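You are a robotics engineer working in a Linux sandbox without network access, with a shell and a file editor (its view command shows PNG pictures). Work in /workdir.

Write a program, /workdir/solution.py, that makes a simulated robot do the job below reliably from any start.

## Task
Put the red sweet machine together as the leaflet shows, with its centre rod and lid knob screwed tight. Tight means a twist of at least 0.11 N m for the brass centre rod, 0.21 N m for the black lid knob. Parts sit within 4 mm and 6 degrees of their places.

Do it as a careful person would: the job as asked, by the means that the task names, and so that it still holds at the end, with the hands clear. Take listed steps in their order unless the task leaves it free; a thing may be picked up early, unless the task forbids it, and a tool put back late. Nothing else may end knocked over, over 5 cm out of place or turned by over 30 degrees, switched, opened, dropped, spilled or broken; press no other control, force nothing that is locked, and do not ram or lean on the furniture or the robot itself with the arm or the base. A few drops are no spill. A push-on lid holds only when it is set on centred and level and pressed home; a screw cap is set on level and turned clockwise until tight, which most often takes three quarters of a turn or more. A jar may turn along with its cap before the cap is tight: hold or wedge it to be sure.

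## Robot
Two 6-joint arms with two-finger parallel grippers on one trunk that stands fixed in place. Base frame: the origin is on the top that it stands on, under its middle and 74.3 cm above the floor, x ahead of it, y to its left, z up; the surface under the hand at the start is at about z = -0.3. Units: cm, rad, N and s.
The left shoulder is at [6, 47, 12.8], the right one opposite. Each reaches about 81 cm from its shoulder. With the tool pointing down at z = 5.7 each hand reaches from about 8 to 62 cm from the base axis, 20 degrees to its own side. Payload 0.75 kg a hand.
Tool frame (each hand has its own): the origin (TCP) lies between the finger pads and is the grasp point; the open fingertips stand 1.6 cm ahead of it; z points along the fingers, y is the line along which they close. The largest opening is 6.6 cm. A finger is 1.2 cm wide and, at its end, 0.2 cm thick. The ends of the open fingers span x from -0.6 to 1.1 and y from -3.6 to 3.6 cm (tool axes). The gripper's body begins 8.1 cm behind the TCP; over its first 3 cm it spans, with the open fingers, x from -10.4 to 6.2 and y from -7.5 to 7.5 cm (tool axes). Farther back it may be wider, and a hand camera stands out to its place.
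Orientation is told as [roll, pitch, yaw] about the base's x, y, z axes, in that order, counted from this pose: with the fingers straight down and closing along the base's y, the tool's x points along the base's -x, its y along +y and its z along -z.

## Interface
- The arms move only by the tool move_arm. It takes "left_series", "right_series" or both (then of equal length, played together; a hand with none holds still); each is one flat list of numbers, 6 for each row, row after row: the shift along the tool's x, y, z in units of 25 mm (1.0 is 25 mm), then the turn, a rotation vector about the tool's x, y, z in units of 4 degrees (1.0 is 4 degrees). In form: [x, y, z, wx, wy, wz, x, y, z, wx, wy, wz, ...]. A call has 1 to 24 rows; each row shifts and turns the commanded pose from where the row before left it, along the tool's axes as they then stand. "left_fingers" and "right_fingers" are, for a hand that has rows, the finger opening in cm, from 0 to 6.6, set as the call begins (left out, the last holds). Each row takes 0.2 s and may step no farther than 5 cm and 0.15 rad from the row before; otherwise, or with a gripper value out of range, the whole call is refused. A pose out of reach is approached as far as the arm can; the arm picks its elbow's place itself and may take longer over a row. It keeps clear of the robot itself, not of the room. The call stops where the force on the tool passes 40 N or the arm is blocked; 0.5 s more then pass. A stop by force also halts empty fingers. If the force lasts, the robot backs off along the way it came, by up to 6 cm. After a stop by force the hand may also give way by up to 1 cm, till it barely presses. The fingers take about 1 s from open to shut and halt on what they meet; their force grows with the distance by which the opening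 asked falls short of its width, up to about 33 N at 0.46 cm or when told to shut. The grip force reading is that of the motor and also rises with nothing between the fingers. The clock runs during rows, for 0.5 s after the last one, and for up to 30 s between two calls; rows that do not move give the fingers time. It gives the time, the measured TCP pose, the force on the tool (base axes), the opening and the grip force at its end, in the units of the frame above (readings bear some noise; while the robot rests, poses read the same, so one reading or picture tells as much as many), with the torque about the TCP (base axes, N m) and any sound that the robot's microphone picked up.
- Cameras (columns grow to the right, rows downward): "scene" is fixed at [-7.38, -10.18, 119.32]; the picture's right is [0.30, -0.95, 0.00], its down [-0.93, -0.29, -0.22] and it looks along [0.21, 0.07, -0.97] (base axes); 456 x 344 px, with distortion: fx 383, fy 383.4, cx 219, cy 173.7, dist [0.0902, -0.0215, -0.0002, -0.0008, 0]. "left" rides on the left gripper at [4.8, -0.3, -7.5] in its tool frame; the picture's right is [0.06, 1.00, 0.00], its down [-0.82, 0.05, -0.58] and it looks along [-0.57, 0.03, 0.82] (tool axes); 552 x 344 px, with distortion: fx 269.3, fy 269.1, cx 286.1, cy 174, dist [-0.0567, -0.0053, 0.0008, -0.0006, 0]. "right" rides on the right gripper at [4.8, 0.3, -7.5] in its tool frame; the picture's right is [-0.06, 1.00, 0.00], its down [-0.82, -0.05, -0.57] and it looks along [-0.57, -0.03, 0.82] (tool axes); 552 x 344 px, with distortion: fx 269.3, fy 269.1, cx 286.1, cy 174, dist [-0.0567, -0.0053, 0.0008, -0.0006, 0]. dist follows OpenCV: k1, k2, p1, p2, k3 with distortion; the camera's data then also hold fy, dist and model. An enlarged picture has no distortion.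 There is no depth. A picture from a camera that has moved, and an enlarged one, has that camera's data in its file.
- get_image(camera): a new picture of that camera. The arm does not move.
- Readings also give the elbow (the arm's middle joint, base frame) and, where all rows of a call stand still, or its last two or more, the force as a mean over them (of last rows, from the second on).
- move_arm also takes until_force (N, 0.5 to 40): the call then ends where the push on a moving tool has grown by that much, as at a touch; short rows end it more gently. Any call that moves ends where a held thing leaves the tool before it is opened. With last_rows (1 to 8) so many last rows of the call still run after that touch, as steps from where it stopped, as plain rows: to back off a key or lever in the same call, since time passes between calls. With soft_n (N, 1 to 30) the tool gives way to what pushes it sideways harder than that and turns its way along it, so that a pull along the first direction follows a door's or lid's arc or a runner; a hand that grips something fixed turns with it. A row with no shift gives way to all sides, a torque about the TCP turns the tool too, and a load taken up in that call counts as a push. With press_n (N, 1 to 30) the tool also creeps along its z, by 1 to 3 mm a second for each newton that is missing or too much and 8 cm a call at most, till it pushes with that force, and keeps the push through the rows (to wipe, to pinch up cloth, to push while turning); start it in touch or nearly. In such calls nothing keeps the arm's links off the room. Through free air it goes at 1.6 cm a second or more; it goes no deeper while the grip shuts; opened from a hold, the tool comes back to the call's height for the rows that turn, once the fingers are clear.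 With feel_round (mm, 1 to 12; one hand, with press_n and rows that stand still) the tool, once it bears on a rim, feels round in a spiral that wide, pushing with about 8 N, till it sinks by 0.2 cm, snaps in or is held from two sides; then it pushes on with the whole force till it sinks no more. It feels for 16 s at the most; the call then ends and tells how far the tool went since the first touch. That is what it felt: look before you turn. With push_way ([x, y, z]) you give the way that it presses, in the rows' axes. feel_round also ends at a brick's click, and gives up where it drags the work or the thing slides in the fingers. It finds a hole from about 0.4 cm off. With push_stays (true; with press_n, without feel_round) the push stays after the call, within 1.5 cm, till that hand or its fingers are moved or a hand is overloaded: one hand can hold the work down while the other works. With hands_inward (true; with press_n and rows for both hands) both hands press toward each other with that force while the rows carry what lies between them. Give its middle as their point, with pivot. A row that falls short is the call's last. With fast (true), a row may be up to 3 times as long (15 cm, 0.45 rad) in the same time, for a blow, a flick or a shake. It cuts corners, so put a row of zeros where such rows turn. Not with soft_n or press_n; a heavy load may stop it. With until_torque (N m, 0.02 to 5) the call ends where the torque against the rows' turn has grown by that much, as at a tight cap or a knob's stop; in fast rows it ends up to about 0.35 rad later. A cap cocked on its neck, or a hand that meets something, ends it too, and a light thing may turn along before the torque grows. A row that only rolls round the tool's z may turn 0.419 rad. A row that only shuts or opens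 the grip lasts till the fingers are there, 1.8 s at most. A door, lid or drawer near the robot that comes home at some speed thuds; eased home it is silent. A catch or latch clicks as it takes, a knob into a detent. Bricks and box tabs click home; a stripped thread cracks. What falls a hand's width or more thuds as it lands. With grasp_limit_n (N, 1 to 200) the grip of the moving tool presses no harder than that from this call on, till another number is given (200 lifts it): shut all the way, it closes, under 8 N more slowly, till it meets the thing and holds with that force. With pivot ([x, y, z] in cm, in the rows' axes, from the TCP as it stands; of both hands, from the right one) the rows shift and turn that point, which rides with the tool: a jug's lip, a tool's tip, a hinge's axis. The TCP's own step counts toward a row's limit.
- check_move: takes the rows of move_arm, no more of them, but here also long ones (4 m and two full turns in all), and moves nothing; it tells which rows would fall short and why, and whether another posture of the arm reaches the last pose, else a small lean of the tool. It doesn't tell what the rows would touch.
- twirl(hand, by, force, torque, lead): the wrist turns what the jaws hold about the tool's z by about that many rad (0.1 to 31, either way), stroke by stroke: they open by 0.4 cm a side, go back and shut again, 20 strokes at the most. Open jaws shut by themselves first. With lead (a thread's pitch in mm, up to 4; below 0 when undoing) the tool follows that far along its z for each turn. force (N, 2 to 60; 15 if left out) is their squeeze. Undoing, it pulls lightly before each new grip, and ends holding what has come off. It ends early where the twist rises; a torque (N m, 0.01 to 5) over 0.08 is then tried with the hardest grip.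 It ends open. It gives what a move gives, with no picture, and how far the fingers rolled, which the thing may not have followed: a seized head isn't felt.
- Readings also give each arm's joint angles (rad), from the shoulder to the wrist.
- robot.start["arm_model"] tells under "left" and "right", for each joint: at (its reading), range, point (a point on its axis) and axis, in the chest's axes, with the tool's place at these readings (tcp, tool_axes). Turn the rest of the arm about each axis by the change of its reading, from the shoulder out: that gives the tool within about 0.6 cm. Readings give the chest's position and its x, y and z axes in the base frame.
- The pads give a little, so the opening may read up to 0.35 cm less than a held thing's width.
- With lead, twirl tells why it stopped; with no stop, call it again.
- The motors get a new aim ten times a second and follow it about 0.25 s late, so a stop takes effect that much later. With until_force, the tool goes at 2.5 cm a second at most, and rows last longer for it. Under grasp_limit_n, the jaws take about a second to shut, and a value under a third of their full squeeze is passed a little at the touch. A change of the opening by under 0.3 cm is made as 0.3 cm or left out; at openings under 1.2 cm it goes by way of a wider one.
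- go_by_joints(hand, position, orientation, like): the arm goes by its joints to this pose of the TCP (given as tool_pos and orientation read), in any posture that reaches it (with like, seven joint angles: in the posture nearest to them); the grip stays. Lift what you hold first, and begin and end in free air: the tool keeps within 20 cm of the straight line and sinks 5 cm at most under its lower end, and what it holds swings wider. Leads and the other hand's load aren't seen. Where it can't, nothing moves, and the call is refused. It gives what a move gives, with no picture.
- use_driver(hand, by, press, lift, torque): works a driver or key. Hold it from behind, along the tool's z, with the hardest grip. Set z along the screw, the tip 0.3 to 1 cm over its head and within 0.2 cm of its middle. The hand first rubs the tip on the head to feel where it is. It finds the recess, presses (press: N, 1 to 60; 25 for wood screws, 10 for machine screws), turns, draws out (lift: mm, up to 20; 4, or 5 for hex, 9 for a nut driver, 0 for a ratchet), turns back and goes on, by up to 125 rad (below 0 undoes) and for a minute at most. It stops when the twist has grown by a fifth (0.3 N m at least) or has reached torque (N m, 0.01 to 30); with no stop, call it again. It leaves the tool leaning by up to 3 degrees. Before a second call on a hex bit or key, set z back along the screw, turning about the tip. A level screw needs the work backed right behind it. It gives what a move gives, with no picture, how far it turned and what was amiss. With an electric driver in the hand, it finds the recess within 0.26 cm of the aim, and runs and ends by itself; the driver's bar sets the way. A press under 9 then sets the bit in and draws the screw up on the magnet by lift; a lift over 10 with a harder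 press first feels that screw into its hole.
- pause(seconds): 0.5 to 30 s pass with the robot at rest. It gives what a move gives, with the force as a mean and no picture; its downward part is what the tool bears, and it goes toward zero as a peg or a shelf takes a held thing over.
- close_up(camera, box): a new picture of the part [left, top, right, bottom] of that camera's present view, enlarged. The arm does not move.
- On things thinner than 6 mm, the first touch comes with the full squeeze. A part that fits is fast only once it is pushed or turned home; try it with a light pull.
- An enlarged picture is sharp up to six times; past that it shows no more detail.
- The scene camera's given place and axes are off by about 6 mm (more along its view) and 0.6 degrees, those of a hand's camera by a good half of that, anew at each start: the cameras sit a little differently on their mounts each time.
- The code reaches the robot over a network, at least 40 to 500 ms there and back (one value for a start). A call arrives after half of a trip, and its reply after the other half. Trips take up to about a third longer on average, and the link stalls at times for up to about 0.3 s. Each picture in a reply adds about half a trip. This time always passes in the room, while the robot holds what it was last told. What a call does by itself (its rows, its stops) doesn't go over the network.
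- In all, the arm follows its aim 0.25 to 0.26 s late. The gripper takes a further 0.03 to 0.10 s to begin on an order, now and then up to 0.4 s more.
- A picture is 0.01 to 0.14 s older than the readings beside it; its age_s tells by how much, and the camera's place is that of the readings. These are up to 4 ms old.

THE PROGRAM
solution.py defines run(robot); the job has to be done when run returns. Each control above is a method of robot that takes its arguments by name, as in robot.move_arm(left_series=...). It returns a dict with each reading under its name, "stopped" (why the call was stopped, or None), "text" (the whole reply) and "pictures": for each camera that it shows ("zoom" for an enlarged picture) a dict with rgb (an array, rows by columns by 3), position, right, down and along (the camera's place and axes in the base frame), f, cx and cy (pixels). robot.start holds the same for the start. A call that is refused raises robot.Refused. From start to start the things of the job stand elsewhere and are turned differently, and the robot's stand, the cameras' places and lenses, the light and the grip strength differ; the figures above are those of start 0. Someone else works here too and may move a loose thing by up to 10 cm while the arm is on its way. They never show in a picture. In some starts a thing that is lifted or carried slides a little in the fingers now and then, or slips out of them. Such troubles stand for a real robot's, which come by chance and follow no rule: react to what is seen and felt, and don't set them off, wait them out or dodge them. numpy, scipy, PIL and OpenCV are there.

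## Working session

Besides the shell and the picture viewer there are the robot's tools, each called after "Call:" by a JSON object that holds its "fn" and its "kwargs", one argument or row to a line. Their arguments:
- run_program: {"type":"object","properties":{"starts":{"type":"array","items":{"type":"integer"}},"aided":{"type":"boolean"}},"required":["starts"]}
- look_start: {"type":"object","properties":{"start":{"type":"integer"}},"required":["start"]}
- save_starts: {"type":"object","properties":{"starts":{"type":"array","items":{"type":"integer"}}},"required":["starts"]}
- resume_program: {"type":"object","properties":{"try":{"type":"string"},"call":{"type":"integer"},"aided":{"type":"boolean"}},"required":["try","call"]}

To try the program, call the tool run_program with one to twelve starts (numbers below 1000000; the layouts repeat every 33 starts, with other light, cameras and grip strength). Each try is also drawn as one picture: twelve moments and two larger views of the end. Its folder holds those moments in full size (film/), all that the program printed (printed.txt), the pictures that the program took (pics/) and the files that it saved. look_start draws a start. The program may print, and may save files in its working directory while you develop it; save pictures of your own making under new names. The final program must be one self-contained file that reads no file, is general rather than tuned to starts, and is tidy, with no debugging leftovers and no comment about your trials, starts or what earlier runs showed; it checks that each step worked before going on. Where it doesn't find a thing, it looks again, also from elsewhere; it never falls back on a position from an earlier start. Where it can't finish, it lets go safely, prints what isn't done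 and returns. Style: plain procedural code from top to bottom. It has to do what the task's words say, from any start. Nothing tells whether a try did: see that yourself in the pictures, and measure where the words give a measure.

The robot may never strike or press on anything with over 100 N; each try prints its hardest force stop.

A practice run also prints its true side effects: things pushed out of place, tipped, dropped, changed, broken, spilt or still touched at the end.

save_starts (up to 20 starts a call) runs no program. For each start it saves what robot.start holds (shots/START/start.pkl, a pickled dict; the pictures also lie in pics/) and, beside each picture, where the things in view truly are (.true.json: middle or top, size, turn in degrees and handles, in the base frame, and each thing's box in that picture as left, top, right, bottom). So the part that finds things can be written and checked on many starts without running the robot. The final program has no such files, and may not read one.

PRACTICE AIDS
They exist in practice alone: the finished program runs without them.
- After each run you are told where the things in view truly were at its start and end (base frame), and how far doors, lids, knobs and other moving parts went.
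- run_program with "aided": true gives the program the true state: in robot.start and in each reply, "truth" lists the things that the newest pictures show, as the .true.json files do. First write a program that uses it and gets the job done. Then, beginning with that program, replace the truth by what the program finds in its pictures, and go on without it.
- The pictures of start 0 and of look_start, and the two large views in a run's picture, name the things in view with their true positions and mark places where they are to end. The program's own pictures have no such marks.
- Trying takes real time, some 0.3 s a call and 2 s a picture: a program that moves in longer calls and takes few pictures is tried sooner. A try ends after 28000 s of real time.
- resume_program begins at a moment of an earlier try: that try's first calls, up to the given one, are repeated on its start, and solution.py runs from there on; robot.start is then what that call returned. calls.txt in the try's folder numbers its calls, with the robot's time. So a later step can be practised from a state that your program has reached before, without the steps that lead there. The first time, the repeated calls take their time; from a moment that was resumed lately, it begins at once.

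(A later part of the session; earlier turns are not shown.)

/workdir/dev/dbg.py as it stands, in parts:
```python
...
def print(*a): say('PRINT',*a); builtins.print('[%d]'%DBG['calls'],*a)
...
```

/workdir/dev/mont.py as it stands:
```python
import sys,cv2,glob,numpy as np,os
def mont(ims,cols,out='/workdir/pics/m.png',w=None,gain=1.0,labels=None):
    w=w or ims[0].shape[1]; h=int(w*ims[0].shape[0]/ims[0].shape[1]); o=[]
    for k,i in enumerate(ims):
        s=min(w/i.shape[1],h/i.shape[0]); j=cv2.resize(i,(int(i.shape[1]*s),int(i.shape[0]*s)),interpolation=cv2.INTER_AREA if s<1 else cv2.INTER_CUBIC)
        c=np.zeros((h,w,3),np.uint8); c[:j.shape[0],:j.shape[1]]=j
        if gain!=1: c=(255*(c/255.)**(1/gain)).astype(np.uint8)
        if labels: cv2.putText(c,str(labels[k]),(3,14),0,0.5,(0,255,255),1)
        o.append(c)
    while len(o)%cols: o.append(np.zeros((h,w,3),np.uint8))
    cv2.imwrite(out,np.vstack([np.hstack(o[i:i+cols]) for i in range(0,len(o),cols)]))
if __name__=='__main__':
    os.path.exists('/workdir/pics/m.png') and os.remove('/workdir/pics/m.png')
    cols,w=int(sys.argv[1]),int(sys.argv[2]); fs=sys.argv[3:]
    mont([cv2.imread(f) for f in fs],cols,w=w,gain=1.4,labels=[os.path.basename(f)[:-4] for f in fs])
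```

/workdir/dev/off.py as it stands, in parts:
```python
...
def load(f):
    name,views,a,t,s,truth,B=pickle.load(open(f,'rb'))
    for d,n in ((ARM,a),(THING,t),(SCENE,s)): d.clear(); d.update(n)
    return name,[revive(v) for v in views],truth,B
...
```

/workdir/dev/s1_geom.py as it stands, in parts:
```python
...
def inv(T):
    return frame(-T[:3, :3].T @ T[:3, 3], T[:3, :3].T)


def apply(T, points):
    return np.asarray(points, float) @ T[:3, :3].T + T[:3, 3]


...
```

```bash
cd /workdir/dev; cat dbg.py off.py lg.py st.py; python3 st.py 035 | head -80
```

```text
# ======== dev only
import pickle,base64,time,traceback,builtins,os
np.set_printoptions(suppress=True,linewidth=200)
DBG=dict(calls=0,n=0,truth=[],save=True,seen={},t0=time.time(),fits=[])
LOG=open('log.txt','w')
class Spy:
    def __init__(s,r): s.r=r; s.start=r.start; s.Refused=r.Refused; s.note(r.start)
    def note(s,rep):
        if rep.get('truth') and rep.get('pictures'):
            DBG['truth']=rep['truth']
            for t in rep['truth']:
                DBG['seen'][t['name'],tuple(np.round(np.array(t['centre'])/2)) if ('corner' in t['name'] or 'window' in t['name']) else 0]=t
                if 'body' in t['name']: DBG['B']=true_poses([t],0)['body'][0]
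    def __getattr__(s,k):
        def f(**a):
            DBG['calls']+=1; rep=getattr(s.r,k)(**a); DBG['last']=rep; s.note(rep)
            if rep.get('stopped'): say('STOP',rep['stopped'])
            for l in rep['text'].splitlines():
                if 'sound' in l.lower() or 'heard' in l.lower(): say('SOUND',l)
            return rep
        return f
def say(*a): builtins.print('[%d]'%DBG['calls'],*[np.round(x,2) if isinstance(x,(np.ndarray,float,tuple)) else x for x in a],flush=True,file=LOG)
def print(*a): say('PRINT',*a); builtins.print('[%d]'%DBG['calls'],*a)
def six(T): return '(%.2f %.2f %.2f|%.1f %.1f %.1f)'%(*T[:3,3],*np.degrees(rotvec(T)))
def checkpoint(label):
    pickle.dump((ARM,THING,SCENE,SIGHTINGS,DBG['calls']),open('state_%d.pkl'%DBG['calls'],'wb')); say('CHECKPOINT',label,'t=%d real=%d'%(DBG['last'].get('time',0),time.time()-DBG['t0']))
def restore():
    a,t,s,si,c=pickle.loads(base64.b64decode(STATE)); ARM.update(a); THING.update(t); SCENE.update(s); SIGHTINGS[:]=si; DBG['calls']=c
def overlay(view,items,label,k=2):
    im=cv2.resize(np.clip(view['tone']*1.05,0,255).astype(np.uint8)[...,::-1],None,fx=k,fy=k,interpolation=cv2.INTER_CUBIC).copy()
    for name,T,col in items:
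        for p in visible_edges(view,name,T)[1]: cv2.circle(im,tuple(int(v) for v in ((p+.5)*k-.5)*8),10,col,-1,cv2.LINE_AA,3)
    DBG['n']+=1; cv2.imwrite('o%04d_%03d_%s.jpg'%(DBG['calls'],DBG['n'],label.replace(' ','')),im)
def slim(views): return [dict({k:v for k,v in w.items() if isinstance(k,str) and k!='tone'}) for w in views]
def dump(label,name,views):
    pickle.dump((name,slim(views),ARM,dict(THING,**({name:dict(THING[name],poses=DBG.get('poses'))} if label=='rest' else {})),SCENE,list(DBG['seen'].values()) if label=='survey' else DBG['truth'],DBG.get('B')),open('d%04d_%s.pkl'%(DBG['calls'],label),'wb'))
def true_now(name):
    """true pose of the thing of this kind nearest to the belief, in my world via the body"""
    Ts=[pose_of('body')@inv(DBG['B'])@T for T in true_poses(DBG['truth'],0).get(kind_of(name),[])] if 'B' in DBG else []
    return min(Ts,key=lambda T:apart(T,pose_of(name))[0],default=None)
def versus(name):
    if 'B' not in DBG: return ''
    k=kind_of(name); key=[s for s,v in KINDS.items() if v==k][0]
    mine=apply(inv(pose_of('body'))@pose_of(name),(0,-1.31,2.75) if k=='coin plate' else middle_of(k))
    c=[(apply(inv(DBG['B']),t['centre']),t) for t in DBG['truth'] if key in t['name']]
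    if not c: return 'no truth'
    p,t=min(c,key=lambda c:np.linalg.norm(c[0]-mine))
    return 'TRUE %s yaw %d tilt %s  err %s'%(p.round(2),(t['yaw']-np.degrees(yaw_of(DBG['B']))+180)%360-180,t['tilt'],(mine-p).round(2))
def wrap(fn):
    old=globals()[fn.__name__[1:]]; globals()[fn.__name__[1:]]=lambda *a,**k: fn(old,*a,**k)
@wrap
def _make_view(old,camera,picture): return dict(old(camera,picture),local=1,rgb=cv2.imencode('.jpg',picture['rgb'],[1,97,cv2.IMWRITE_JPEG_SAMPLING_FACTOR,cv2.IMWRITE_JPEG_SAMPLING_FACTOR_444])[1])
@wrap
def _refine(old,name,T,views,spread,about=None,span=0.4):
    f=old(name,T,views,spread,about,span); DBG['fit']=(name,T,f,views); DBG['fits'].append('%s:%.2f/%d'%(name[:2],f['share'],f['count'])); return f
def fits(): s=' '.join(DBG['fits'][-9:]); DBG['fits']=[]; return s
def show(name,before,views,label):
    for v in views: overlay(v,[(name,before,(0,0,255)),(name,pose_of(name),(0,255,0))],label+name)
@wrap
def _fit_held(old,name,views): dump('held',name,views); return old(name,views)
@wrap
def _fit_resting(old,name,poses,views): DBG['poses']=poses; dump('rest',name,views); return old(name,poses,views)
@wrap
def _survey(old,robot,area,count): v=old(robot,area,count); say('SURVEY',area[0],count); dump('survey',None,v); return v
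def off_truth(kind,T):
    if 'B' not in DBG: return -1
    Ts=[pose_of('body')@inv(DBG['B'])@X for X in true_poses(DBG['seen'].values(),0).get(kind,[])]
    return min([np.linalg.norm((apply(X,middle_of(kind))-apply(T,middle_of(kind)))[:2]) for X in Ts],default=-1)
@wrap
def _guesses(old,name,views,area):
    t=time.process_time(); g=old(name,views,area); say('guess',name,' '.join('%.2f@%.1f'%(s,off_truth(kind_of(name),T)) for s,T in g),'cpu %d'%(time.process_time()-t)); return g
@wrap
def _confirm(old,robot,name,T):
    fits(); ok=old(robot,name,T); F=DBG['fit'][2]['pose']; say('  confirm',name,ok,fits(),'off %.2f'%off_truth(kind_of(name),F))
    for v in DBG['fit'][3]: overlay(v,[(name,T,(0,0,255)),(name,F,(0,255,0))],'conf'+name)
    return ok
@wrap
def _solve_calibration(old):
    r=old(); say('  calib',SIGHTINGS[-1][0],fits()[-24:],r.round(1)[-5:]); return r
@wrap
def _calibrate(old,robot,hand,*a):
    r=old(robot,hand,*a); say('CALIB',hand,r,six(pose_of('body')),six(DBG['B']) if 'B' in DBG else ''); return r
@wrap
def _find_front(old,views): r=old(views); say('FRONT',six(pose_of('body')),six(DBG['B']) if 'B' in DBG else '')
@wrap
def _get_bearings(old,robot): old(robot); checkpoint('bearings')
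def measured(label,name,call):
    T=pose_of(name); fits(); M=frame(middle_of(kind_of(name)))
    try: return call()
    finally:
        say(label,name,fits(),six(inv(T@M)@pose_of(name)@M),versus(name))
        if DBG['fit'][0]==name: show(name,T,DBG['fit'][3],label)
@wrap
def _look_again(old,robot,hand,name,earlier): return measured('look',name,lambda:old(robot,hand,name,earlier))
@wrap
def _measure_hold(old,robot,hand): return measured('hold',ARM[hand]['held'],lambda:old(robot,hand))
@wrap
def _inspect(old,robot,hand,name,goal):
    try: return measured('inspect',name,lambda:old(robot,hand,name,goal))
    finally: say('  off goal',six(inv(pose_of('body')@goal)@DBG['fit'][2]['pose'])); dump('insp',name,DBG['fit'][3])
@wrap
def _pick(old,robot,hand,name,grasp): say('PICK',name,hand,'tilt',grasp['tilt'],apply(grasp['pose'],(0,0,1))); return old(robot,hand,name,grasp)
@wrap
def _grips(old,hand,grasp): say('  width',ARM[hand]['width']); return old(hand,grasp)
@wrap
def _settle(old,robot,hand,T,*a):
    old(robot,hand,T,*a)
    if not DBG.get('screwing'): say('  settled',six(inv(T)@tool(hand)))
@wrap
def _nudge(old,robot,hand,step,**k):
    r=old(robot,hand,step,**k)
    if 'aim' in DBG: o=apply(inv(DBG['aim']),pose_of(ARM[hand]['held'])[:3,3]); DBG['low'].append('(%d %d %.2f|%.0f)'%(o[0]*100,o[1]*100,o[2],r[hand+'_wrist_force'][2]))
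    return r
@wrap
def _lower(old,robot,hand,aim,*a,**k):
    DBG.update(aim=aim,low=[])
    try: return old(robot,hand,aim,*a,**k)
    finally: del DBG['aim']; say('  low',''.join(DBG['low']))
@wrap
def _move_body(old,T):
    if DBG.get('ready'): say('BODY MOVED',six(inv(pose_of('body'))@T))
    old(T)
@wrap
def _follow(old,robot,hand,path,press=0,**o):
    q=ARM[hand]['q']; r=old(robot,hand,path,press,**o)
    if press:
        e=apply(inv(tool(hand,path[-1])),apply(tool(hand),(0,0,1)))-(0,0,1); DBG.setdefault('st',[]).append('%d(%d %d %d)'%(100*r[hand+'_wrist_torque'][2],*(100*e)))
    elif DBG.get('st'): say('  stroke %.1f'%THING[DBG['screwing']]['turned'],' '.join(DBG.pop('st')))
    return r
MOT=open('motion.txt','w')
@wrap
def _play(old,robot,hand,commands,**o):
    a=ARM[hand]; q0=a['q']; r=old(robot,hand,commands,**o)
    builtins.print(DBG['calls'],HANDS.index(hand),int('aim' in DBG),int(bool(a['held'])),*np.round(np.r_[a['command'],a['q'],q0,a['way'],r[hand+'_wrist_force'],r[hand+'_wrist_torque']],4),file=MOT,flush=True); return r
@wrap
def _plan_strokes(old,name): p=old(name); DBG['screwing']=name; say('SCREW',name,p[0],p[1]['tilt'],len(p[2])); return p
@wrap
def _persist(old,robot,*a): DBG.update(ready=True,screwing=None); old(robot,*a); checkpoint(a[1])
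@wrap
def _run(old,robot):
    try: old(Spy(robot))
    except Exception: builtins.print('\n'.join(l for l in traceback.format_exc().splitlines() if '^^' not in l and 'lambda' not in l)[-500:])
"""offline helpers: exec this, then load(dumpfile) -> name, views, truth, B"""
import glob,pickle,sys,time,json,os
for f in sorted(glob.glob('s[0-9]_*.py'))+['truth.py']: exec(compile(open(f).read(),f,'exec'))
from mont import mont
np.set_printoptions(suppress=True,linewidth=200,precision=2)
def revive(v):
    rgb=cv2.imdecode(v['rgb'],1)
    if 'local' not in v: v=dict(v,blocks=(apply(inv(v['pose']),v['blocks'][0]),v['blocks'][1]))
    return dict(v,rgb=rgb,tone=cv2.GaussianBlur(16*np.sqrt(rgb.astype(np.float32)+4),(0,0),0.8))
def load(f):
    name,views,a,t,s,truth,B=pickle.load(open(f,'rb'))
    for d,n in ((ARM,a),(THING,t),(SCENE,s)): d.clear(); d.update(n)
    return name,[revive(v) for v in views],truth,B
def drawn(view,items,k=2):
    im=cv2.resize(np.clip(view['tone']*1.05,0,255).astype(np.uint8)[...,::-1],None,fx=k,fy=k,interpolation=cv2.INTER_CUBIC).copy()
    for name,T,col in items:
        for p in visible_edges(view,name,T)[1]: cv2.circle(im,tuple(int(v) for v in ((p+.5)*k-.5)*8),10,col,-1,cv2.LINE_AA,3)
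    return im
def err(name,T,truth,B):
    k=kind_of(name); key=[s for s,v in KINDS.items() if v==k][0]
    mine=apply(inv(pose_of('body'))@T,(0,-1.31,2.75) if k=='coin plate' else middle_of(k))
    c=[mine-apply(inv(B),t['centre']) for t in truth if key in t['name']]
    return min(c,key=np.linalg.norm,default=np.full(3,np.nan))
def dumps(pattern,kinds=None):
    for f in sorted(glob.glob('../runs/'+pattern+'.pkl')):
        n=pickle.load(open(f,'rb'))[0]
        if kinds is None or n.rstrip(' 1234') in kinds: yield (f[8:-4].replace('_start','/'),)+load(f)
"""lg.py run start from to [width]"""
import sys,re
w=int(sys.argv[5]) if len(sys.argv)>5 else 200
for l in open('../runs/%s_start%s/log.txt'%tuple(sys.argv[1:3])):
    n=int(l[1:l.index(']')]); l=l.rstrip()
    if int(sys.argv[3])<=n<=int(sys.argv[4]): print(l if len(l)<=w else l[:w//3]+' .. '+l[-2*w//3:])
"""st.py run : insertion attempts per part"""
import sys,glob,re
for f in sorted(glob.glob('../runs/%s_start*/log.txt'%sys.argv[1])):
    o=''
    for l in open(f):
        p=l.split()
        if p[1]=='hold': o+=' '+p[2][:4]+':'
        if p[1]=='low': o+=(re.findall(r' (-?[\d.]+)\|',l) or ['?'])[-1][:-1]+','
        if p[1]=='BODY': o+=' MOVED'
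        if p[1] in('STOP','SOUND'): o+=' '+l.strip()[:70]
    print(f.split('start')[1][:-8],o)
66  coin:1.8, whee:0.0, stir:0.0, rod:-0.0, post:-0.0, post:-0.0, post:-0.0, post:0.0, pane:0.0, pane:0.1, pane:0.0, pane:1.0,
67  coin:1.8, whee:0.0, stir:2.4,0.0, rod:0.0, post: post:-0.0, post: post:0.0, post:0.0, post:0.0, pane:0.0, pane:0.0, pane:0.0, pane:-0.0, lid:0.0, knob:-0.0,
68  coin:1.7, whee:0.0, stir:0.0, rod:-0.0, post:0.0, post:-0.0, post:0.0, post:-0.0, pane:0.0,
69  coin:1.8, whee:0.0, stir:0.0, rod:-0.0, post:-0.0, post:-0.0, post:-0.0, post:0.0, pane:0.0, pane:-0.0, pane: pane:0.0, pane:-0.0, lid:0.0, knob:-0.0, MOVED
70  coin:1.7, whee:0.0, stir:2.5,0.0, rod:-0.0, post:0.0, post:0.0, post:0.0, post:0.0, pane:0.1, pane:0.0, pane:0.1, pane:0.0, MOVED lid:0.1, MOVED knob:0.0,
71  coin:1.8, whee:0.1, stir:0.0, [336] STOP stopped in row 7 (right hand): the held thing left the tool rod:-0.0, post:-0.0, post:-0.0, post:0.0, post:0.0, pane:0.0, pane:0.2, pane:0.0, pane:11.9,0.1, [1068] STOP stopped in row 6 (right hand): the held thing left the too lid:0.0, knob:-0.0,
75  coin:1.8, whee:0.0, stir:0.0, rod:-0.0, post:-0.0, post:0.0, post:0.0, post:-0.0, pane:0.1, pane:0.0, pane:0.0, pane:0.0, lid:0.0, knob:-0.0,
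76  coin:5.4,1.8, whee:0.0, stir:0.0, rod:-0.0, post:-0.0, post:-0.0, post:0.0, post:0.0, pane:0.0, pane:0.8,
77  coin:1.8, whee:4.8,0.0, stir:0.0, rod:-0.0, post:0.0, post:0.0, post:0.0, post:0.0, pane:10.9,-0.0, pane:0.0, pane:0.1, pane:-0.1, lid:0.0, [1131] STOP stopped in row 6 (left hand): the force on the tool passed knob:0.4,0.3,0.1,
79  coin:1.7, whee:0.0, stir:-0.0, rod:-0.0, post:0.0, post:0.0, post:-0.0, post:-0.0, pane:0.0, pane:0.1, pane:0.0, pane:0.0, lid:0.0, knob:-0.0,
80 0.0, coin:1.7, whee:0.0, stir:0.0, rod:-0.0, post:1.7,-0.0, post:-0.0, post:0.0, post:0.0, pane:-0.0, pane:0.1, pane:0.0, pane:0.0, lid:0.0, knob:-0.0,
83 0.0, coin:1.7, whee:0.0, stir:0.0, rod:0.0, post:0.0, post:0.0, post:0.0, post:-0.0, pane:-0.0, pane:0.0, pane:0.0, pane:0.1, lid:0.0, knob:-0.0,
```

```bash
cd /workdir/dev; python3 lg.py 035 66 930 1075 900; echo ------; python3 lg.py 035 76 790 900 900
```

```text
[947]   low (-11 7 11.89|6)(-9 12 11.65|6)(-9 8 11.47|6)(-3 5 11.28|6)(2 3 11.04|6)(5 -3 10.88|6)(8 0 10.69|6)(2 -5 10.44|6)(2 -4 10.25|5)(17 -6 10.07|6)(12 -9 9.53|5)(13 0 8.81|4)(13 1 8.25|4)(15 5 7.58|4)(19 9 7.04|5)(17 9 6.49|3)(16 10 5.90|4)(23 16 5.29|3)(20 14 4.68|2)(27 19 4.05|3)(25 6 3.52|2)(21 19 2.87|2)(25 10 2.32|2)(26 12 1.82|3)(23 11 1.24|2)(22 15 0.64|2)(20 18 0.42|2)(14 22 0.22|2)(14 20 0.12|1)(10 14 0.06|5)(5 10 0.04|7)(4 2 0.05|9)(1 0 0.04|10)(-3 -3 0.04|12)
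[958] inspect pane 4 bo:0.79/89 bo:0.90/98 pa:0.83/201 (0.06 -0.13 -0.02|1.2 -0.9 -0.4) TRUE [ 0.04  5.3  15.95] yaw -180 tilt 0  err [ 0.06 -0.06  0.03]
[958]   off goal (0.11 0.03 0.03|-0.1 -0.1 -0.2)
[958] CHECKPOINT pane t=0 real=3456
[959] PICK pane 3 left tilt 25 [0.  0.  8.6]
[961] look pane 3 pa:0.81/73 pa:0.82/74 pa:0.43/39 pa:0.82/74 pa:0.50/45 pa:0.82/74 pa:0.80/72 (0.03 -0.06 -0.01|-1.1 -0.9 0.6) TRUE [ -7.17 -35.17   6.05] yaw 75 tilt 2  err [-0.07 -0.   -0.07]
[965] look pane 3 pa:0.74/146 pa:0.83/89 pa:0.77/86 pa:0.82/88 pa:0.82/88 pa:0.82/88 pa:0.74/81 (0.02 0.03 0.04|-0.0 -0.2 -0.2) TRUE [ -7.17 -35.17   6.05] yaw 75 tilt 2  err [-0.04 -0.03 -0.04]
[973]   settled (-0.12 0.21 0.18|-0.8 -0.6 0.2)
[974]   width 0.17
[987] hold pane 3 bo:0.69/78 bo:0.72/86 bo:0.72/85 bo:0.77/89 bo:0.92/33 pa:0.74/265 pa:0.73/261 (0.03 -0.03 0.03|-0.2 0.1 0.5) TRUE [ 5.16 -0.18 28.35] yaw -90 tilt 1  err [-0.08  0.05 -0.01]
[988]   settled (-0.02 0.10 0.04|-0.1 0.2 0.2)
[1014]   low (-3 11 11.66|9)(-1 3 11.48|10)(0 1 11.20|8)(-1 5 11.01|9)(9 -2 10.83|7)(-8 -7 10.67|8)(-4 -5 10.49|9)(-2 -6 10.27|9)(-4 -4 10.10|8)(-4 -7 9.64|8)(-6 -11 8.88|7)(-14 -13 8.33|7)(-15 -15 7.72|6)(-13 -16 7.12|6)(-15 -14 6.56|6)(-12 -16 6.04|5)(-23 -16 5.37|3)(-20 -19 4.76|5)(-15 -18 4.18|5)(-22 -16 3.59|4)(-17 -13 3.18|4)(-15 -15 2.62|4)(-15 -16 1.95|4)(-12 -14 1.37|4)(-12 -11 1.22|7)(-10 -10 1.07|8)
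[1027] inspect pane 3 bo:0.83/97 bo:0.59/63 bo:0.59/63 bo:0.58/62 bo:0.64/65 bo:0.68/69 bo:0.65/66 pa:0.26/60 (0.00 -0.00 0.00|0.0 0.0 0.0) TRUE [ 5.36 -0.19 16.95] yaw -90 tilt 1  err [ 0.01 -0.04  0.06]
[1027]   off goal (0.17 -0.01 0.04|1.4 0.2 0.5)
[1027] PRINT Trying again: the pane 3 isn't in its place
[1045] SURVEY [20. -4.  0.] 3
[1045] guess pane rack 0.15@40.0 0.14@44.6 0.12@51.0 cpu 4
[1051]   confirm pane rack False pa:0.21/17 pa:0.23/18 pa:0.26/21 pa:0.30/18 pa:0.23/14 pa:0.27/16 pa:0.27/16 pa:0.28/17 pa:0.29/17 off 40.52
[1058]   confirm pane rack False pa:0.43/23 pa:0.42/22 pa:0.42/22 pa:0.10/3 pa:0.04/1 pa:0.13/4 pa:0.18/6 pa:0.09/3 pa:0.10/3 off 44.80
[1063]   confirm pane rack False pa:0.18/17 pa:0.21/20 pa:0.21/20 pa:0.15/9 pa:0.17/10 pa:0.15/9 pa:0.15/9 pa:0.15/9 pa:0.17/10 off 52.27
[1063] guess pane 3 0.11@0.2 0.08@10.8 0.05@9.3 cpu 3
[1068]   confirm pane 3 False pa:0.52/77 pa:0.48/71 pa:0.29/42 pa:0.47/73 pa:0.42/65 pa:0.46/67 pa:0.44/67 pa:0.39/58 pa:0.49/73 off 0.29
[1073]   confirm pane 3 False pa:0.05/5 pa:0.05/5 pa:0.08/9 pa:0.15/24 pa:0.13/22 pa:0.13/21 pa:0.08/13 pa:0.12/18 pa:0.10/16 off 10.52
------
[799] inspect pane 4 bo:0.58/57 bo:0.58/57 bo:0.57/56 bo:0.85/88 bo:0.75/82 pa:0.91/237 (-0.04 -0.13 -0.01|1.5 -0.1 0.1) TRUE [ 0.12  5.3  15.95] yaw -180 tilt 0  err [-0.05 -0.01  0.07]
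[799]   off goal (0.07 0.09 0.07|0.1 0.1 -0.1)
[799] CHECKPOINT pane t=0 real=2818
[800] PICK pane 1 left tilt 8 [0.  0.  8.6]
[802] look pane 1 pa:0.84/125 pa:0.84/125 pa:0.56/84 pa:0.85/127 pa:0.88/131 pa:0.42/63 pa:0.85/126 (0.11 -0.07 0.01|-0.3 -0.6 0.3) TRUE [-17.32 -25.7    6.05] yaw 106 tilt 2  err [ 0.11 -0.08  0.01]
[806] look pane 1 pa:0.85/212 pa:0.93/93 pa:0.48/50 pa:0.91/92 pa:0.91/92 pa:0.47/45 pa:0.98/93 (0.06 0.04 0.07|0.2 -0.7 -0.1) TRUE [-17.32 -25.7    6.05] yaw 106 tilt 2  err [ 0.17 -0.13  0.08]
[809]   settled (-0.01 0.01 -0.03|0.2 0.3 0.1)
[810]   width 0.2
[825] hold pane 1 bo:0.78/105 bo:0.81/76 bo:0.85/56 pa:0.73/352 pa:0.72/351 (-0.04 0.03 -0.05|-0.2 0.8 0.1) TRUE [-5.07 -0.21 28.65] yaw -90 tilt 1  err [-0.04 -0.02  0.08]
[826]   settled (0.09 -0.01 -0.21|-0.1 -0.1 0.0)
[857]   low (0 -5 11.89|11)(-4 -7 11.71|7)(1 -5 11.48|8)(0 -3 11.26|10)(0 -7 11.16|8)(0 -7 11.16|7)(0 -7 11.16|1)(-1 -5 11.16|5)(8 1 10.88|10)(16 5 10.65|9)(6 7 10.38|9)(2 5 10.29|9)(0 4 10.07|10)(2 4 9.50|8)(-9 11 8.90|8)(-12 8 8.30|7)(-16 5 7.71|7)(-13 9 7.17|7)(-16 7 6.55|6)(-21 5 5.98|6)(-23 15 5.34|5)(-20 14 4.77|6)(-26 13 4.21|5)(-21 15 3.73|5)(-17 17 3.16|5)(-17 16 2.48|5)(-13 14 1.92|4)(-12 14 1.46|5)(-12 13 1.15|3)(-13 13 1.00|10)(-8 16 0.86|12)
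[867] inspect pane 1 bo:0.70/75 bo:0.92/93 pa:0.39/98 (0.00 0.00 0.00|0.0 0.0 0.0) TRUE [-5.18 -0.31 16.75] yaw -90 tilt 2  err [-0.11  0.04  0.05]
[867]   off goal (0.06 0.01 0.02|0.2 -1.4 -0.1)
[867] PRINT Trying again: the pane 1 isn't in its place
[885] SURVEY [21.  3.  0.] 3
[885] guess pane rack 0.37@0.3 0.26@8.0 0.19@29.4 cpu 4
[890]   confirm pane rack True pa:0.97/116 pa:0.75/90 pa:0.97/116 pa:0.97/90 pa:0.97/90 pa:0.97/90 pa:0.96/89 pa:0.96/89 pa:0.60/56 off 0.14
[890] guess pane 1 0.22@0.2 0.13@0.2 0.12@11.0 cpu 3
[895]   confirm pane 1 True pa:0.66/99 pa:0.74/110 pa:0.74/111 pa:0.82/122 pa:0.83/124 pa:0.83/123 pa:0.87/129 pa:0.76/113 pa:0.83/123 off 0.11
[895] guess pane 2 0.13@0.2 0.12@11.0 0.10@0.2 cpu 3
[899]   confirm pane 2 False pa:0.40/59 pa:0.37/50 pa:0.39/55 pa:0.40/48 pa:0.28/36 pa:0.36/47 pa:0.46/50 pa:0.42/48 pa:0.35/47 off 0.40
```

```bash
cd /workdir/runs; ls 035_start76 | grep -v -E '^(d|o)[0-9]' | head -40; ls 035_start76 | grep -E '^o08[2-9]'; ls 035_start66 | grep -E '^o(098|099|10[0-3])'; ls 035_start76/film
```

```text
calls.txt
film
film.png
log.txt
motion.txt
pics
printed.txt
solution.py
state_160.pkl
state_220.pkl
state_275.pkl
state_331.pkl
state_379.pkl
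state_495.pkl
state_547.pkl
state_600.pkl
state_654.pkl
state_711.pkl
state_799.pkl
o0825_088_holdpane1.jpg
o0825_089_holdpane1.jpg
o0825_090_holdpane1.jpg
o0867_091_inspectpane1.jpg
o0867_092_inspectpane1.jpg
o0890_093_confpanerack.jpg
o0895_094_confpane1.jpg
o0899_095_confpane2.jpg
o0987_101_holdpane3.jpg
o0987_102_holdpane3.jpg
o1027_103_inspectpane3.jpg
o1027_104_inspectpane3.jpg
00_0s.png
01_98s.png
02_409s.png
03_866s.png
04_1327s.png
05_2013s.png
06_3052s.png
07_3761s.png
08_4630s.png
09_5700s.png
10_7410s.png
11_8912s.png
```

```bash
cd /workdir/dev; rm -f ../pics/m.png; python3 mont.py 2 800 ../runs/035_start76/o0867_09*.jpg ../runs/035_start66/o1027_10*.jpg
```

```text
(no output)
```

View /workdir/pics/m.png

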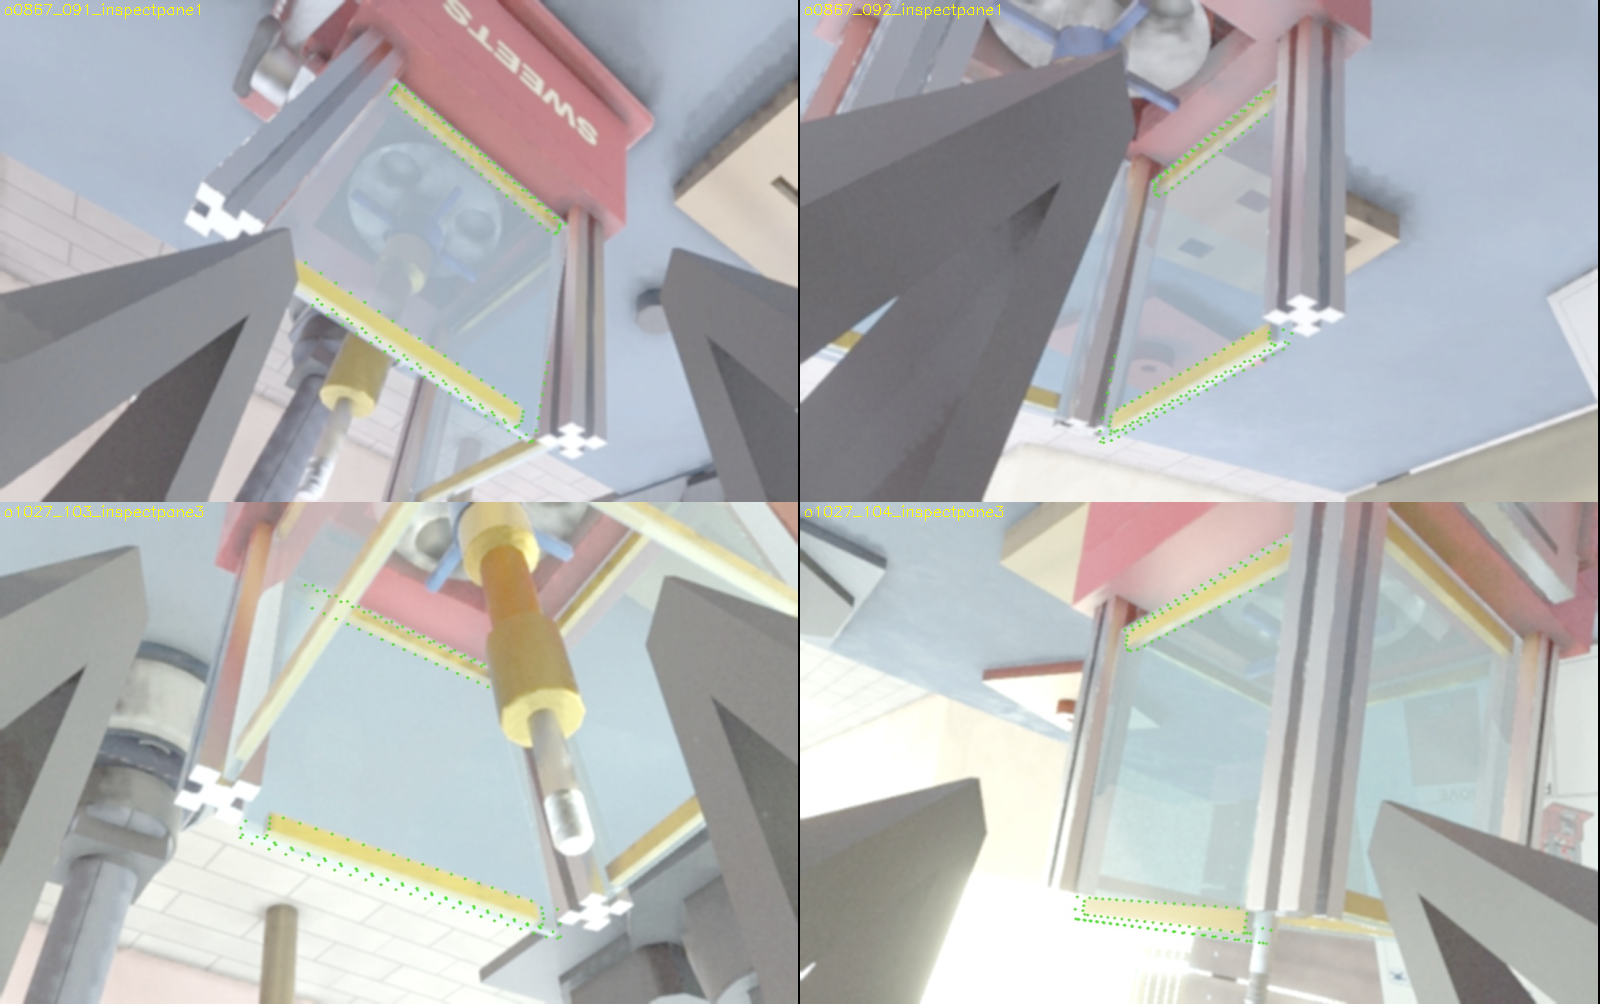

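```bash
cd /workdir/dev; cat truth.py; cat > a.py <<'E'
exec(open('off.py').read())
for s in ('66','76','75'):
  print('==',s)
  for f in sorted(glob.glob(f'../runs/035_start{s}/d*_insp.pkl')+glob.glob(f'../runs/035_start{s}/d*_held.pkl')):
    name,views,a,t,sc,truth,B=pickle.load(open(f,'rb'))
    if name[:4] not in('pane',): continue
    o=[]
    for x in truth:
        if 'corner' in x['name'] or 'window' in x['name']:
            p=apply(inv(B),x['centre'])
            if np.abs(p[:2]).max()<7: o.append(x['name'][:1]+'%s t%s'%(p.round(2),x['tilt']))
    print(f[-14:-4],name,' '.join(sorted(o)))
print(truth[0])
E
python3 a.py
```

```text
KINDS={'body':'body','coin':'coin plate','wheel':'wheel','stirrer':'stirrer','rod':'rod','corner post':'post','window':'pane','red lid':'lid','knob':'knob','post rack':'post rack','pane rack':'pane rack','leaflet':'leaflet'}
def true_poses(things,z0):
    out={}
    for t in things:
        k=[v for s,v in KINDS.items() if s in t['name']][0]; c=np.array(t['centre'])-[0,0,z0]
        T=frame(c)@turn(z=np.radians(t['yaw']))
        if k=='coin plate': T=T@turn(x=np.radians(t['tilt']))@shift(y=1.31)
        if k=='body': T=T@shift(y=1.7)
        out.setdefault(k,[]).append(T@shift(z=-t['size'][2]/2))
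    return out
def load_truth(things,z0):
    THING['room']=dict(kind='room',pose=np.eye(4))
    for k,Ts in true_poses(things,z0).items():
        for i,T in enumerate(Ts): THING[k+(' %d'%(i+1) if k in('post','pane') else '')]=dict(kind=k,pose=T)
== 66
d0756_held pane 1 g[ 5.24  5.22 15.15] t0 g[ 5.28 -5.19 15.15] t0 g[-5.12 -5.12 15.15] t0 g[-5.16  5.28 15.15] t0 y[-0.12 -5.2  28.25] t0
d0802_insp pane 1 g[ 5.24  5.22 15.15] t0 g[ 5.29 -5.09 15.15] t0 g[-5.12 -5.12 15.15] t0 g[-5.16  5.28 15.15] t0 y[ 0.08 -5.2  15.95] t0
d0824_held pane 2 g[ 5.24  5.22 15.15] t0 g[ 5.29 -5.09 15.15] t0 g[-5.12 -5.12 15.15] t0 g[-5.16  5.28 15.15] t0 y[ 0.08 -5.2  15.95] t0 y[-5.24 -0.02 28.75] t0
d0873_insp pane 2 g[ 5.24  5.22 15.15] t0 g[ 5.29 -5.09 15.15] t0 g[-5.13 -5.22 15.15] t0 g[-5.16  5.28 15.15] t0 y[ 0.08 -5.2  15.95] t0 y[-5.14 -0.02 15.95] t0
d0890_held pane 4 g[ 5.24  5.22 15.15] t0 g[ 5.29 -5.09 15.15] t0 g[-5.13 -5.22 15.15] t0 g[-5.16  5.28 15.15] t0 y[ 0.08 -5.2  15.95] t0 y[-5.14 -0.02 15.95] t0
d0894_held pane 4 g[ 5.24  5.22 15.15] t0 g[ 5.29 -5.09 15.15] t0 g[-5.13 -5.22 15.15] t0 g[-5.16  5.28 15.15] t0 y[ 0.08 -5.2  15.95] t0 y[-5.14 -0.02 15.95] t0
d0912_held pane 4 g[ 5.24  5.22 15.15] t0 g[ 5.29 -5.09 15.15] t0 g[-5.13 -5.22 15.15] t0 g[-5.16  5.28 15.15] t0 y[ 0.05  5.4  28.45] t0 y[ 0.08 -5.2  15.95] t0 y[-5.14 -0.02 15.95] t0
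d0958_insp pane 4 g[ 5.25  5.32 15.15] t0 g[ 5.29 -5.09 15.15] t0 g[-5.13 -5.22 15.15] t0 g[-5.16  5.18 15.15] t0 y[ 0.04  5.3  15.95] t0 y[ 0.08 -5.2  15.95] t0 y[-5.14 -0.02 15.95] t0
d0987_held pane 3 g[ 5.25  5.32 15.15] t0 g[ 5.29 -5.09 15.15] t0 g[-5.13 -5.22 15.15] t0 g[-5.16  5.18 15.15] t0 y[ 0.04  5.3  15.95] t0 y[ 0.08 -5.2  15.95] t0 y[ 5.16 -0.18 28.35] t1 y[-5.14 -0.02 15.95] t0
d1027_insp pane 3 g[ 5.16  5.52 15.15] t3 g[ 5.27 -5.39 15.15] t3 g[-5.13 -5.32 15.15] t2 g[-5.16  5.38 15.15] t2 y[ 0.05  5.5  15.95] t2 y[ 0.07 -5.4  15.95] t2 y[ 5.36 -0.19 16.95] t1 y[-5.14 -0.02 15.95] t0
== 76
d0726_held pane 4 g[ 5.22  5.21 15.05] t0 g[ 5.24 -5.19 15.05] t0 g[-5.08  5.29 15.05] t0 g[-5.26 -5.11 15.05] t0
d0729_held pane 4 g[ 5.22  5.21 15.05] t0 g[ 5.24 -5.19 15.05] t0 g[-5.08  5.29 15.05] t0 g[-5.26 -5.11 15.05] t0
d0750_held pane 4 g[ 5.22  5.21 15.05] t0 g[ 5.24 -5.19 15.05] t0 g[-5.08  5.29 15.05] t0 g[-5.26 -5.11 15.05] t0 y[ 0.12  5.1  28.45] t0
d0799_insp pane 4 g[ 5.24 -5.19 15.05] t0 g[ 5.32  5.21 15.05] t0 g[-5.08  5.29 15.05] t0 g[-5.26 -5.11 15.05] t0 y[ 0.12  5.3  15.95] t0
d0825_held pane 1 g[ 5.24 -5.19 15.05] t0 g[ 5.32  5.21 15.05] t0 g[-5.08  5.29 15.05] t0 g[-5.26 -5.11 15.05] t0 y[ 0.12  5.3  15.95] t0 y[-5.07 -0.21 28.65] t1
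d0867_insp pane 1 g[ 5.24 -5.19 15.05] t0 g[ 5.32  5.41 15.15] t2 g[-5.17  5.59 15.15] t3 g[-5.27 -5.41 15.15] t3 y[ 0.13  5.5  15.95] t3 y[-5.18 -0.31 16.75] t2
== 75
d0771_held pane 1 g[ 5.18  5.29 15.05] t0 g[ 5.26 -5.21 15.05] t0 g[-5.22  5.21 15.05] t0 g[-5.24 -5.19 15.05] t0 y[-0.02  5.2  28.35] t1
d0825_insp pane 1 g[ 5.18  5.29 15.05] t0 g[ 5.26 -5.21 15.05] t0 g[-5.22  5.21 15.05] t0 g[-5.24 -5.19 15.05] t0 y[-0.12  5.2  15.95] t0
d0855_held pane 2 g[ 5.18  5.29 15.05] t0 g[ 5.26 -5.21 15.05] t0 g[-5.22  5.21 15.05] t0 g[-5.24 -5.19 15.05] t0 y[-0.12  5.2  15.95] t0 y[-5.33  0.11 28.25] t0
d0903_insp pane 2 g[ 5.18  5.29 15.05] t0 g[ 5.26 -5.21 15.05] t0 g[-5.22  5.21 15.05] t0 g[-5.24 -5.19 15.05] t0 y[-0.12  5.2  15.95] t0 y[-5.23  0.01 15.95] t0
d0918_held pane 4 g[ 5.18  5.29 15.05] t0 g[ 5.26 -5.21 15.05] t0 g[-5.22  5.21 15.05] t0 g[-5.24 -5.19 15.05] t0 y[-0.12  5.2  15.95] t0 y[-5.23  0.01 15.95] t0
d0922_held pane 4 g[ 5.18  5.29 15.05] t0 g[ 5.26 -5.21 15.05] t0 g[-5.22  5.21 15.05] t0 g[-5.24 -5.19 15.05] t0 y[-0.12  5.2  15.95] t0 y[-5.23  0.01 15.95] t0
d0943_held pane 4 g[ 5.18  5.29 15.05] t0 g[ 5.26 -5.21 15.05] t0 g[-5.22  5.21 15.05] t0 g[-5.24 -5.19 15.05] t0 y[ 5.37 -0.11 28.35] t1 y[-0.12  5.2  15.95] t0 y[-5.23  0.01 15.95] t0
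d0991_insp pane 4 g[ 5.16 -5.21 15.05] t0 g[ 5.18  5.19 15.05] t0 g[-5.22  5.21 15.05] t0 g[-5.24 -5.19 15.05] t0 y[ 5.17 -0.11 15.95] t0 y[-0.12  5.2  15.95] t0 y[-5.23  0.01 15.95] t0
d1016_held pane 3 g[ 5.16 -5.21 15.05] t0 g[ 5.18  5.19 15.05] t0 g[-5.22  5.21 15.05] t0 g[-5.24 -5.19 15.05] t0 y[ 5.17 -0.11 15.95] t0 y[-0.04 -5.1  28.25] t0 y[-0.12  5.2  15.95] t0 y[-5.23  0.01 15.95] t0
d1062_insp pane 3 g[ 5.16 -5.21 15.05] t0 g[ 5.18  5.19 15.05] t0 g[-5.22  5.21 15.05] t0 g[-5.24 -5.19 15.05] t0 y[ 5.17 -0.11 15.95] t0 y[-0.12  5.2  15.95] t0 y[-0.14 -5.2  15.95] t0 y[-5.23  0.01 15.95] t0
{'name': 'red sweet machine body', 'centre': [26.3, 0.0, 6.7], 'size': [15.6, 19.0, 13.7], 'yaw': -91.0, 'tilt': 0, 'foot_top_z': [-0.2, 13.5]}
```

```bash
cd /workdir/dev; python3 st.py 034; python3 st.py 030; python3 st.py 031; cat > posts.py <<'E'
"""posts.py RUN START : true posts and panes at each pane dump"""
exec(open('off.py').read())
for s in sys.argv[2:]:
  print('==',s)
  for f in sorted(glob.glob(f'../runs/{sys.argv[1]}_start{s}/d*_insp.pkl')+glob.glob(f'../runs/{sys.argv[1]}_start{s}/d*_held.pkl')):
    name,views,a,t,sc,truth,B=pickle.load(open(f,'rb'))
    if name[:4] not in('pane',): continue
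    o=[]
    for x in truth:
        if 'corner' in x['name'] or 'window' in x['name']:
            p=apply(inv(B),x['centre'])
            if np.abs(p[:2]).max()<7 and (x['tilt'] or p[2]>16.2): o.append(x['name'][:1]+'%s t%s'%(p.round(1),x['tilt']))
    print(f[-14:-4],name,' '.join(sorted(o)))
E
python3 posts.py 034 39 47 41 45 48 51 55 | grep -v 'pane .\s*$'
```

```text
39  coin:4.3,4.3,2.0, whee: whee:0.0, stir:0.1, rod:-0.0, post:0.0, post:0.0, post:-0.0, post:0.0, pane:0.0, pane:0.8,0.8,11.8,11.7,0.7,11.7, pane:0.9,11.2,11.2,10.6,10.7,10.8, pane: pane:0.6,0.6,0.6,0.6,0.6,11.0, pane:0.9,11.1,11.1,11.0,10.9,10.9, pane:
41 -0.0, coin:1.8, whee:0.0, stir: stir: stir: stir:0.0, rod:-0.0, post:0.0, post:0.0, post:0.0, post:0.0, pane:-0.0, pane:-0.0, pane:0.0, pane:0.0, lid:0.0, knob:-0.0,
45  coin:1.7, whee:0.0, stir:0.0, rod:-0.0, post:0.0, post:0.0, post:0.0, post:0.0, pane:0.1, pane:0.0, pane:0.0, pane:0.0, lid:0.1, knob:-0.0,
47 0.0, coin:1.8, whee: whee: whee:0.0, stir:2.5,0.0, rod:0.0, post:0.0, post:1.8,1.8,1.8,1.8,1.7,1.7, post:0.0, post:0.0, post:0.0, pane:2.3,2.2,10.8,2.2,10.8,10.7, pane:
48  coin:1.8, whee:0.0, stir:-0.0, rod:0.0, post:0.0, post:0.0, post:0.0, post:0.0, pane:0.0, pane:0.2, pane:-0.0, pane: pane:0.0, lid:0.0, knob:-0.0,
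51  coin:4.4,1.6, whee:0.0, stir:0.0, rod:-0.0, post:0.0, post:0.0, post:0.0, post:0.0, pane:11.9,0.0, pane:0.2, pane:12.0,0.0, pane:0.0, lid:0.0, knob:-0.1,
55  coin:1.7, whee:0.0, stir:0.0, rod:-0.1, post:-0.0, post:0.0, post:0.0, post:0.0, pane:-0.0, pane:-0.0, pane:0.0, pane:0.0, lid:-0.0, knob:0.0,
12  coin:5.0,3.4,2.5,1.7, whee:,4.0,0.6,0.1, stir:3.3,1.7,0.5,0.1, rod:1.3,0.0, MOVED [442] STOP stopped in row 1 (left hand): the force on the tool passed  [450] STOP stopped in row 10 (left hand): the force on the tool passed [458] STOP stopped in row 10 (left hand): the force on the tool passed [466] STOP stopped in row 10 (left hand): the force on the tool passed [474] STOP stopped in row 10 (left hand): the force on the tool passed [482] STOP stopped in row 10 (left hand): the force on the tool passed [490] STOP stopped in row 10 (left hand): the force on the tool passed [498] STOP stopped in row 10 (left hand): the force on the tool passed [511] STOP stopped in row 4 (left hand): the force on the tool passed 
23  coin:5.0,3.4,2.3,2.0, whee:,4.1,0.6,0.1, stir:3.1,1.7,0.6,0.1, rod:1.2,0.1, MOVED MOVED post: post:2.5,0.8,0.6,0.1, post:,1.1,0.5,0.1, post:2.7,1.0,0.5,0.1, post:2.3,1.0,0.6,0.1, pane:,10.0,0.6,0.0, pane:11.5,10.0,0.7,0.0, pane:,9.9,1.0,11.5,9.9,0.7,0.4,,10.0,0.4,0.4,,9.6,0.7,0.3, pane:,10.5,,10.2,0.6,-0.6,
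7  coin:5.0,4.4,5.2,4.4,5.1,4.4,5.0,4.4,5.1,4.4,5.1,4.4, coin:5.0,4.4,5.0,4.4,5.0,3.5,2.5,1.7, whee:5.7,4.1,0.5,0.2, stir:2.9,1.7,0.6,0.1, rod:1.3,0.0, post:2.6,1.0,0.5,0.1, post:2.6,1.0,0.6,0.0, post:2.6,0.9,0.6,0.1, post:2.5,0.9,0.6,0.0, pane:11.6,9.8,0.6,0.1, pane:11.6,10.0,0.6,0.0, pane:11.5,9.9,0.8,0.8,11.7,11.6,11.7,11.7,11.6,11.5,11.5,11.6,11.6,11.5, pane:11.5,9.9,0.6,0.1, pane:11.5,10.0,0.5,0.0, lid:,2.8,0.5,-0.0, knob:,0.1, MOVED
12 
23 
7 
== 39
d0793_held pane 1 y[ 4.9 -0.1 28.8] t1
d0867_held pane 2 y[-0.1  5.1 27.8] t2
d1006_held pane 2 y[-0.2  5.  28.4] t3
d1116_held pane 2 y[-1.4  5.1 27.8] t23
d1130_held pane 2 y[-0.2  4.8 29. ] t2
d1325_held pane 2 y[ 0.1  3.9 28.2] t3
d1433_held pane 2 y[-0.4  4.2 28. ] t7
== 47
d0914_held pane 1 y[ 5.   0.2 28.2] t1
d1053_held pane 1 y[ 5.   0.7 27.4] t1
== 41
d0808_held pane 1 y[ 5.2  0.1 28.6] t0
d0885_held pane 2 y[ 0.   5.2 28.1] t1
d0957_held pane 3 y[-5.4  0.1 28.5] t1
d1031_held pane 4 y[-0.  -5.1 28.3] t0
== 45
d0754_held pane 1 y[-0.1  4.9 28.5] t0
d0826_held pane 2 y[ 5.3 -0.4 28.1] t1
d0904_held pane 3 y[-5.2 -0.2 28. ] t1
d0974_held pane 4 y[-0.3 -5.4 28.1] t0
== 48
d0744_held pane 1 y[ 5.2  0.  28.2] t1
d0819_held pane 2 y[-0.1  5.2 27.8] t1
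d0892_held pane 3 y[-0.3 -5.2 28.6] t1
d0965_held pane 4 y[-5.4  0.2 27.2] t0
d0979_held pane 4 y[-5.1 -0.1 28.4] t0
== 51
d0743_held pane 1 y[ 0.2  5.3 28.5] t0
d0790_insp pane 1 g[ 5.4  5.2 15.1] t2
d0818_held pane 2 g[ 5.4  5.2 15.1] t2 y[ 0.3 -5.1 27.9] t2
d0930_held pane 3 y[ 5.2  0.3 28. ] t1
d1019_held pane 4 y[-5.1 -0.3 28.7] t1
== 55
d0749_held pane 1 y[-4.9  0.1 28.8] t1
d0821_held pane 2 y[ 0.2 -5.4 28.8] t1
d0897_held pane 3 y[ 5.3 -0.1 28.6] t0
d0967_held pane 4 y[ 0.3  5.2 28.2] t1
```

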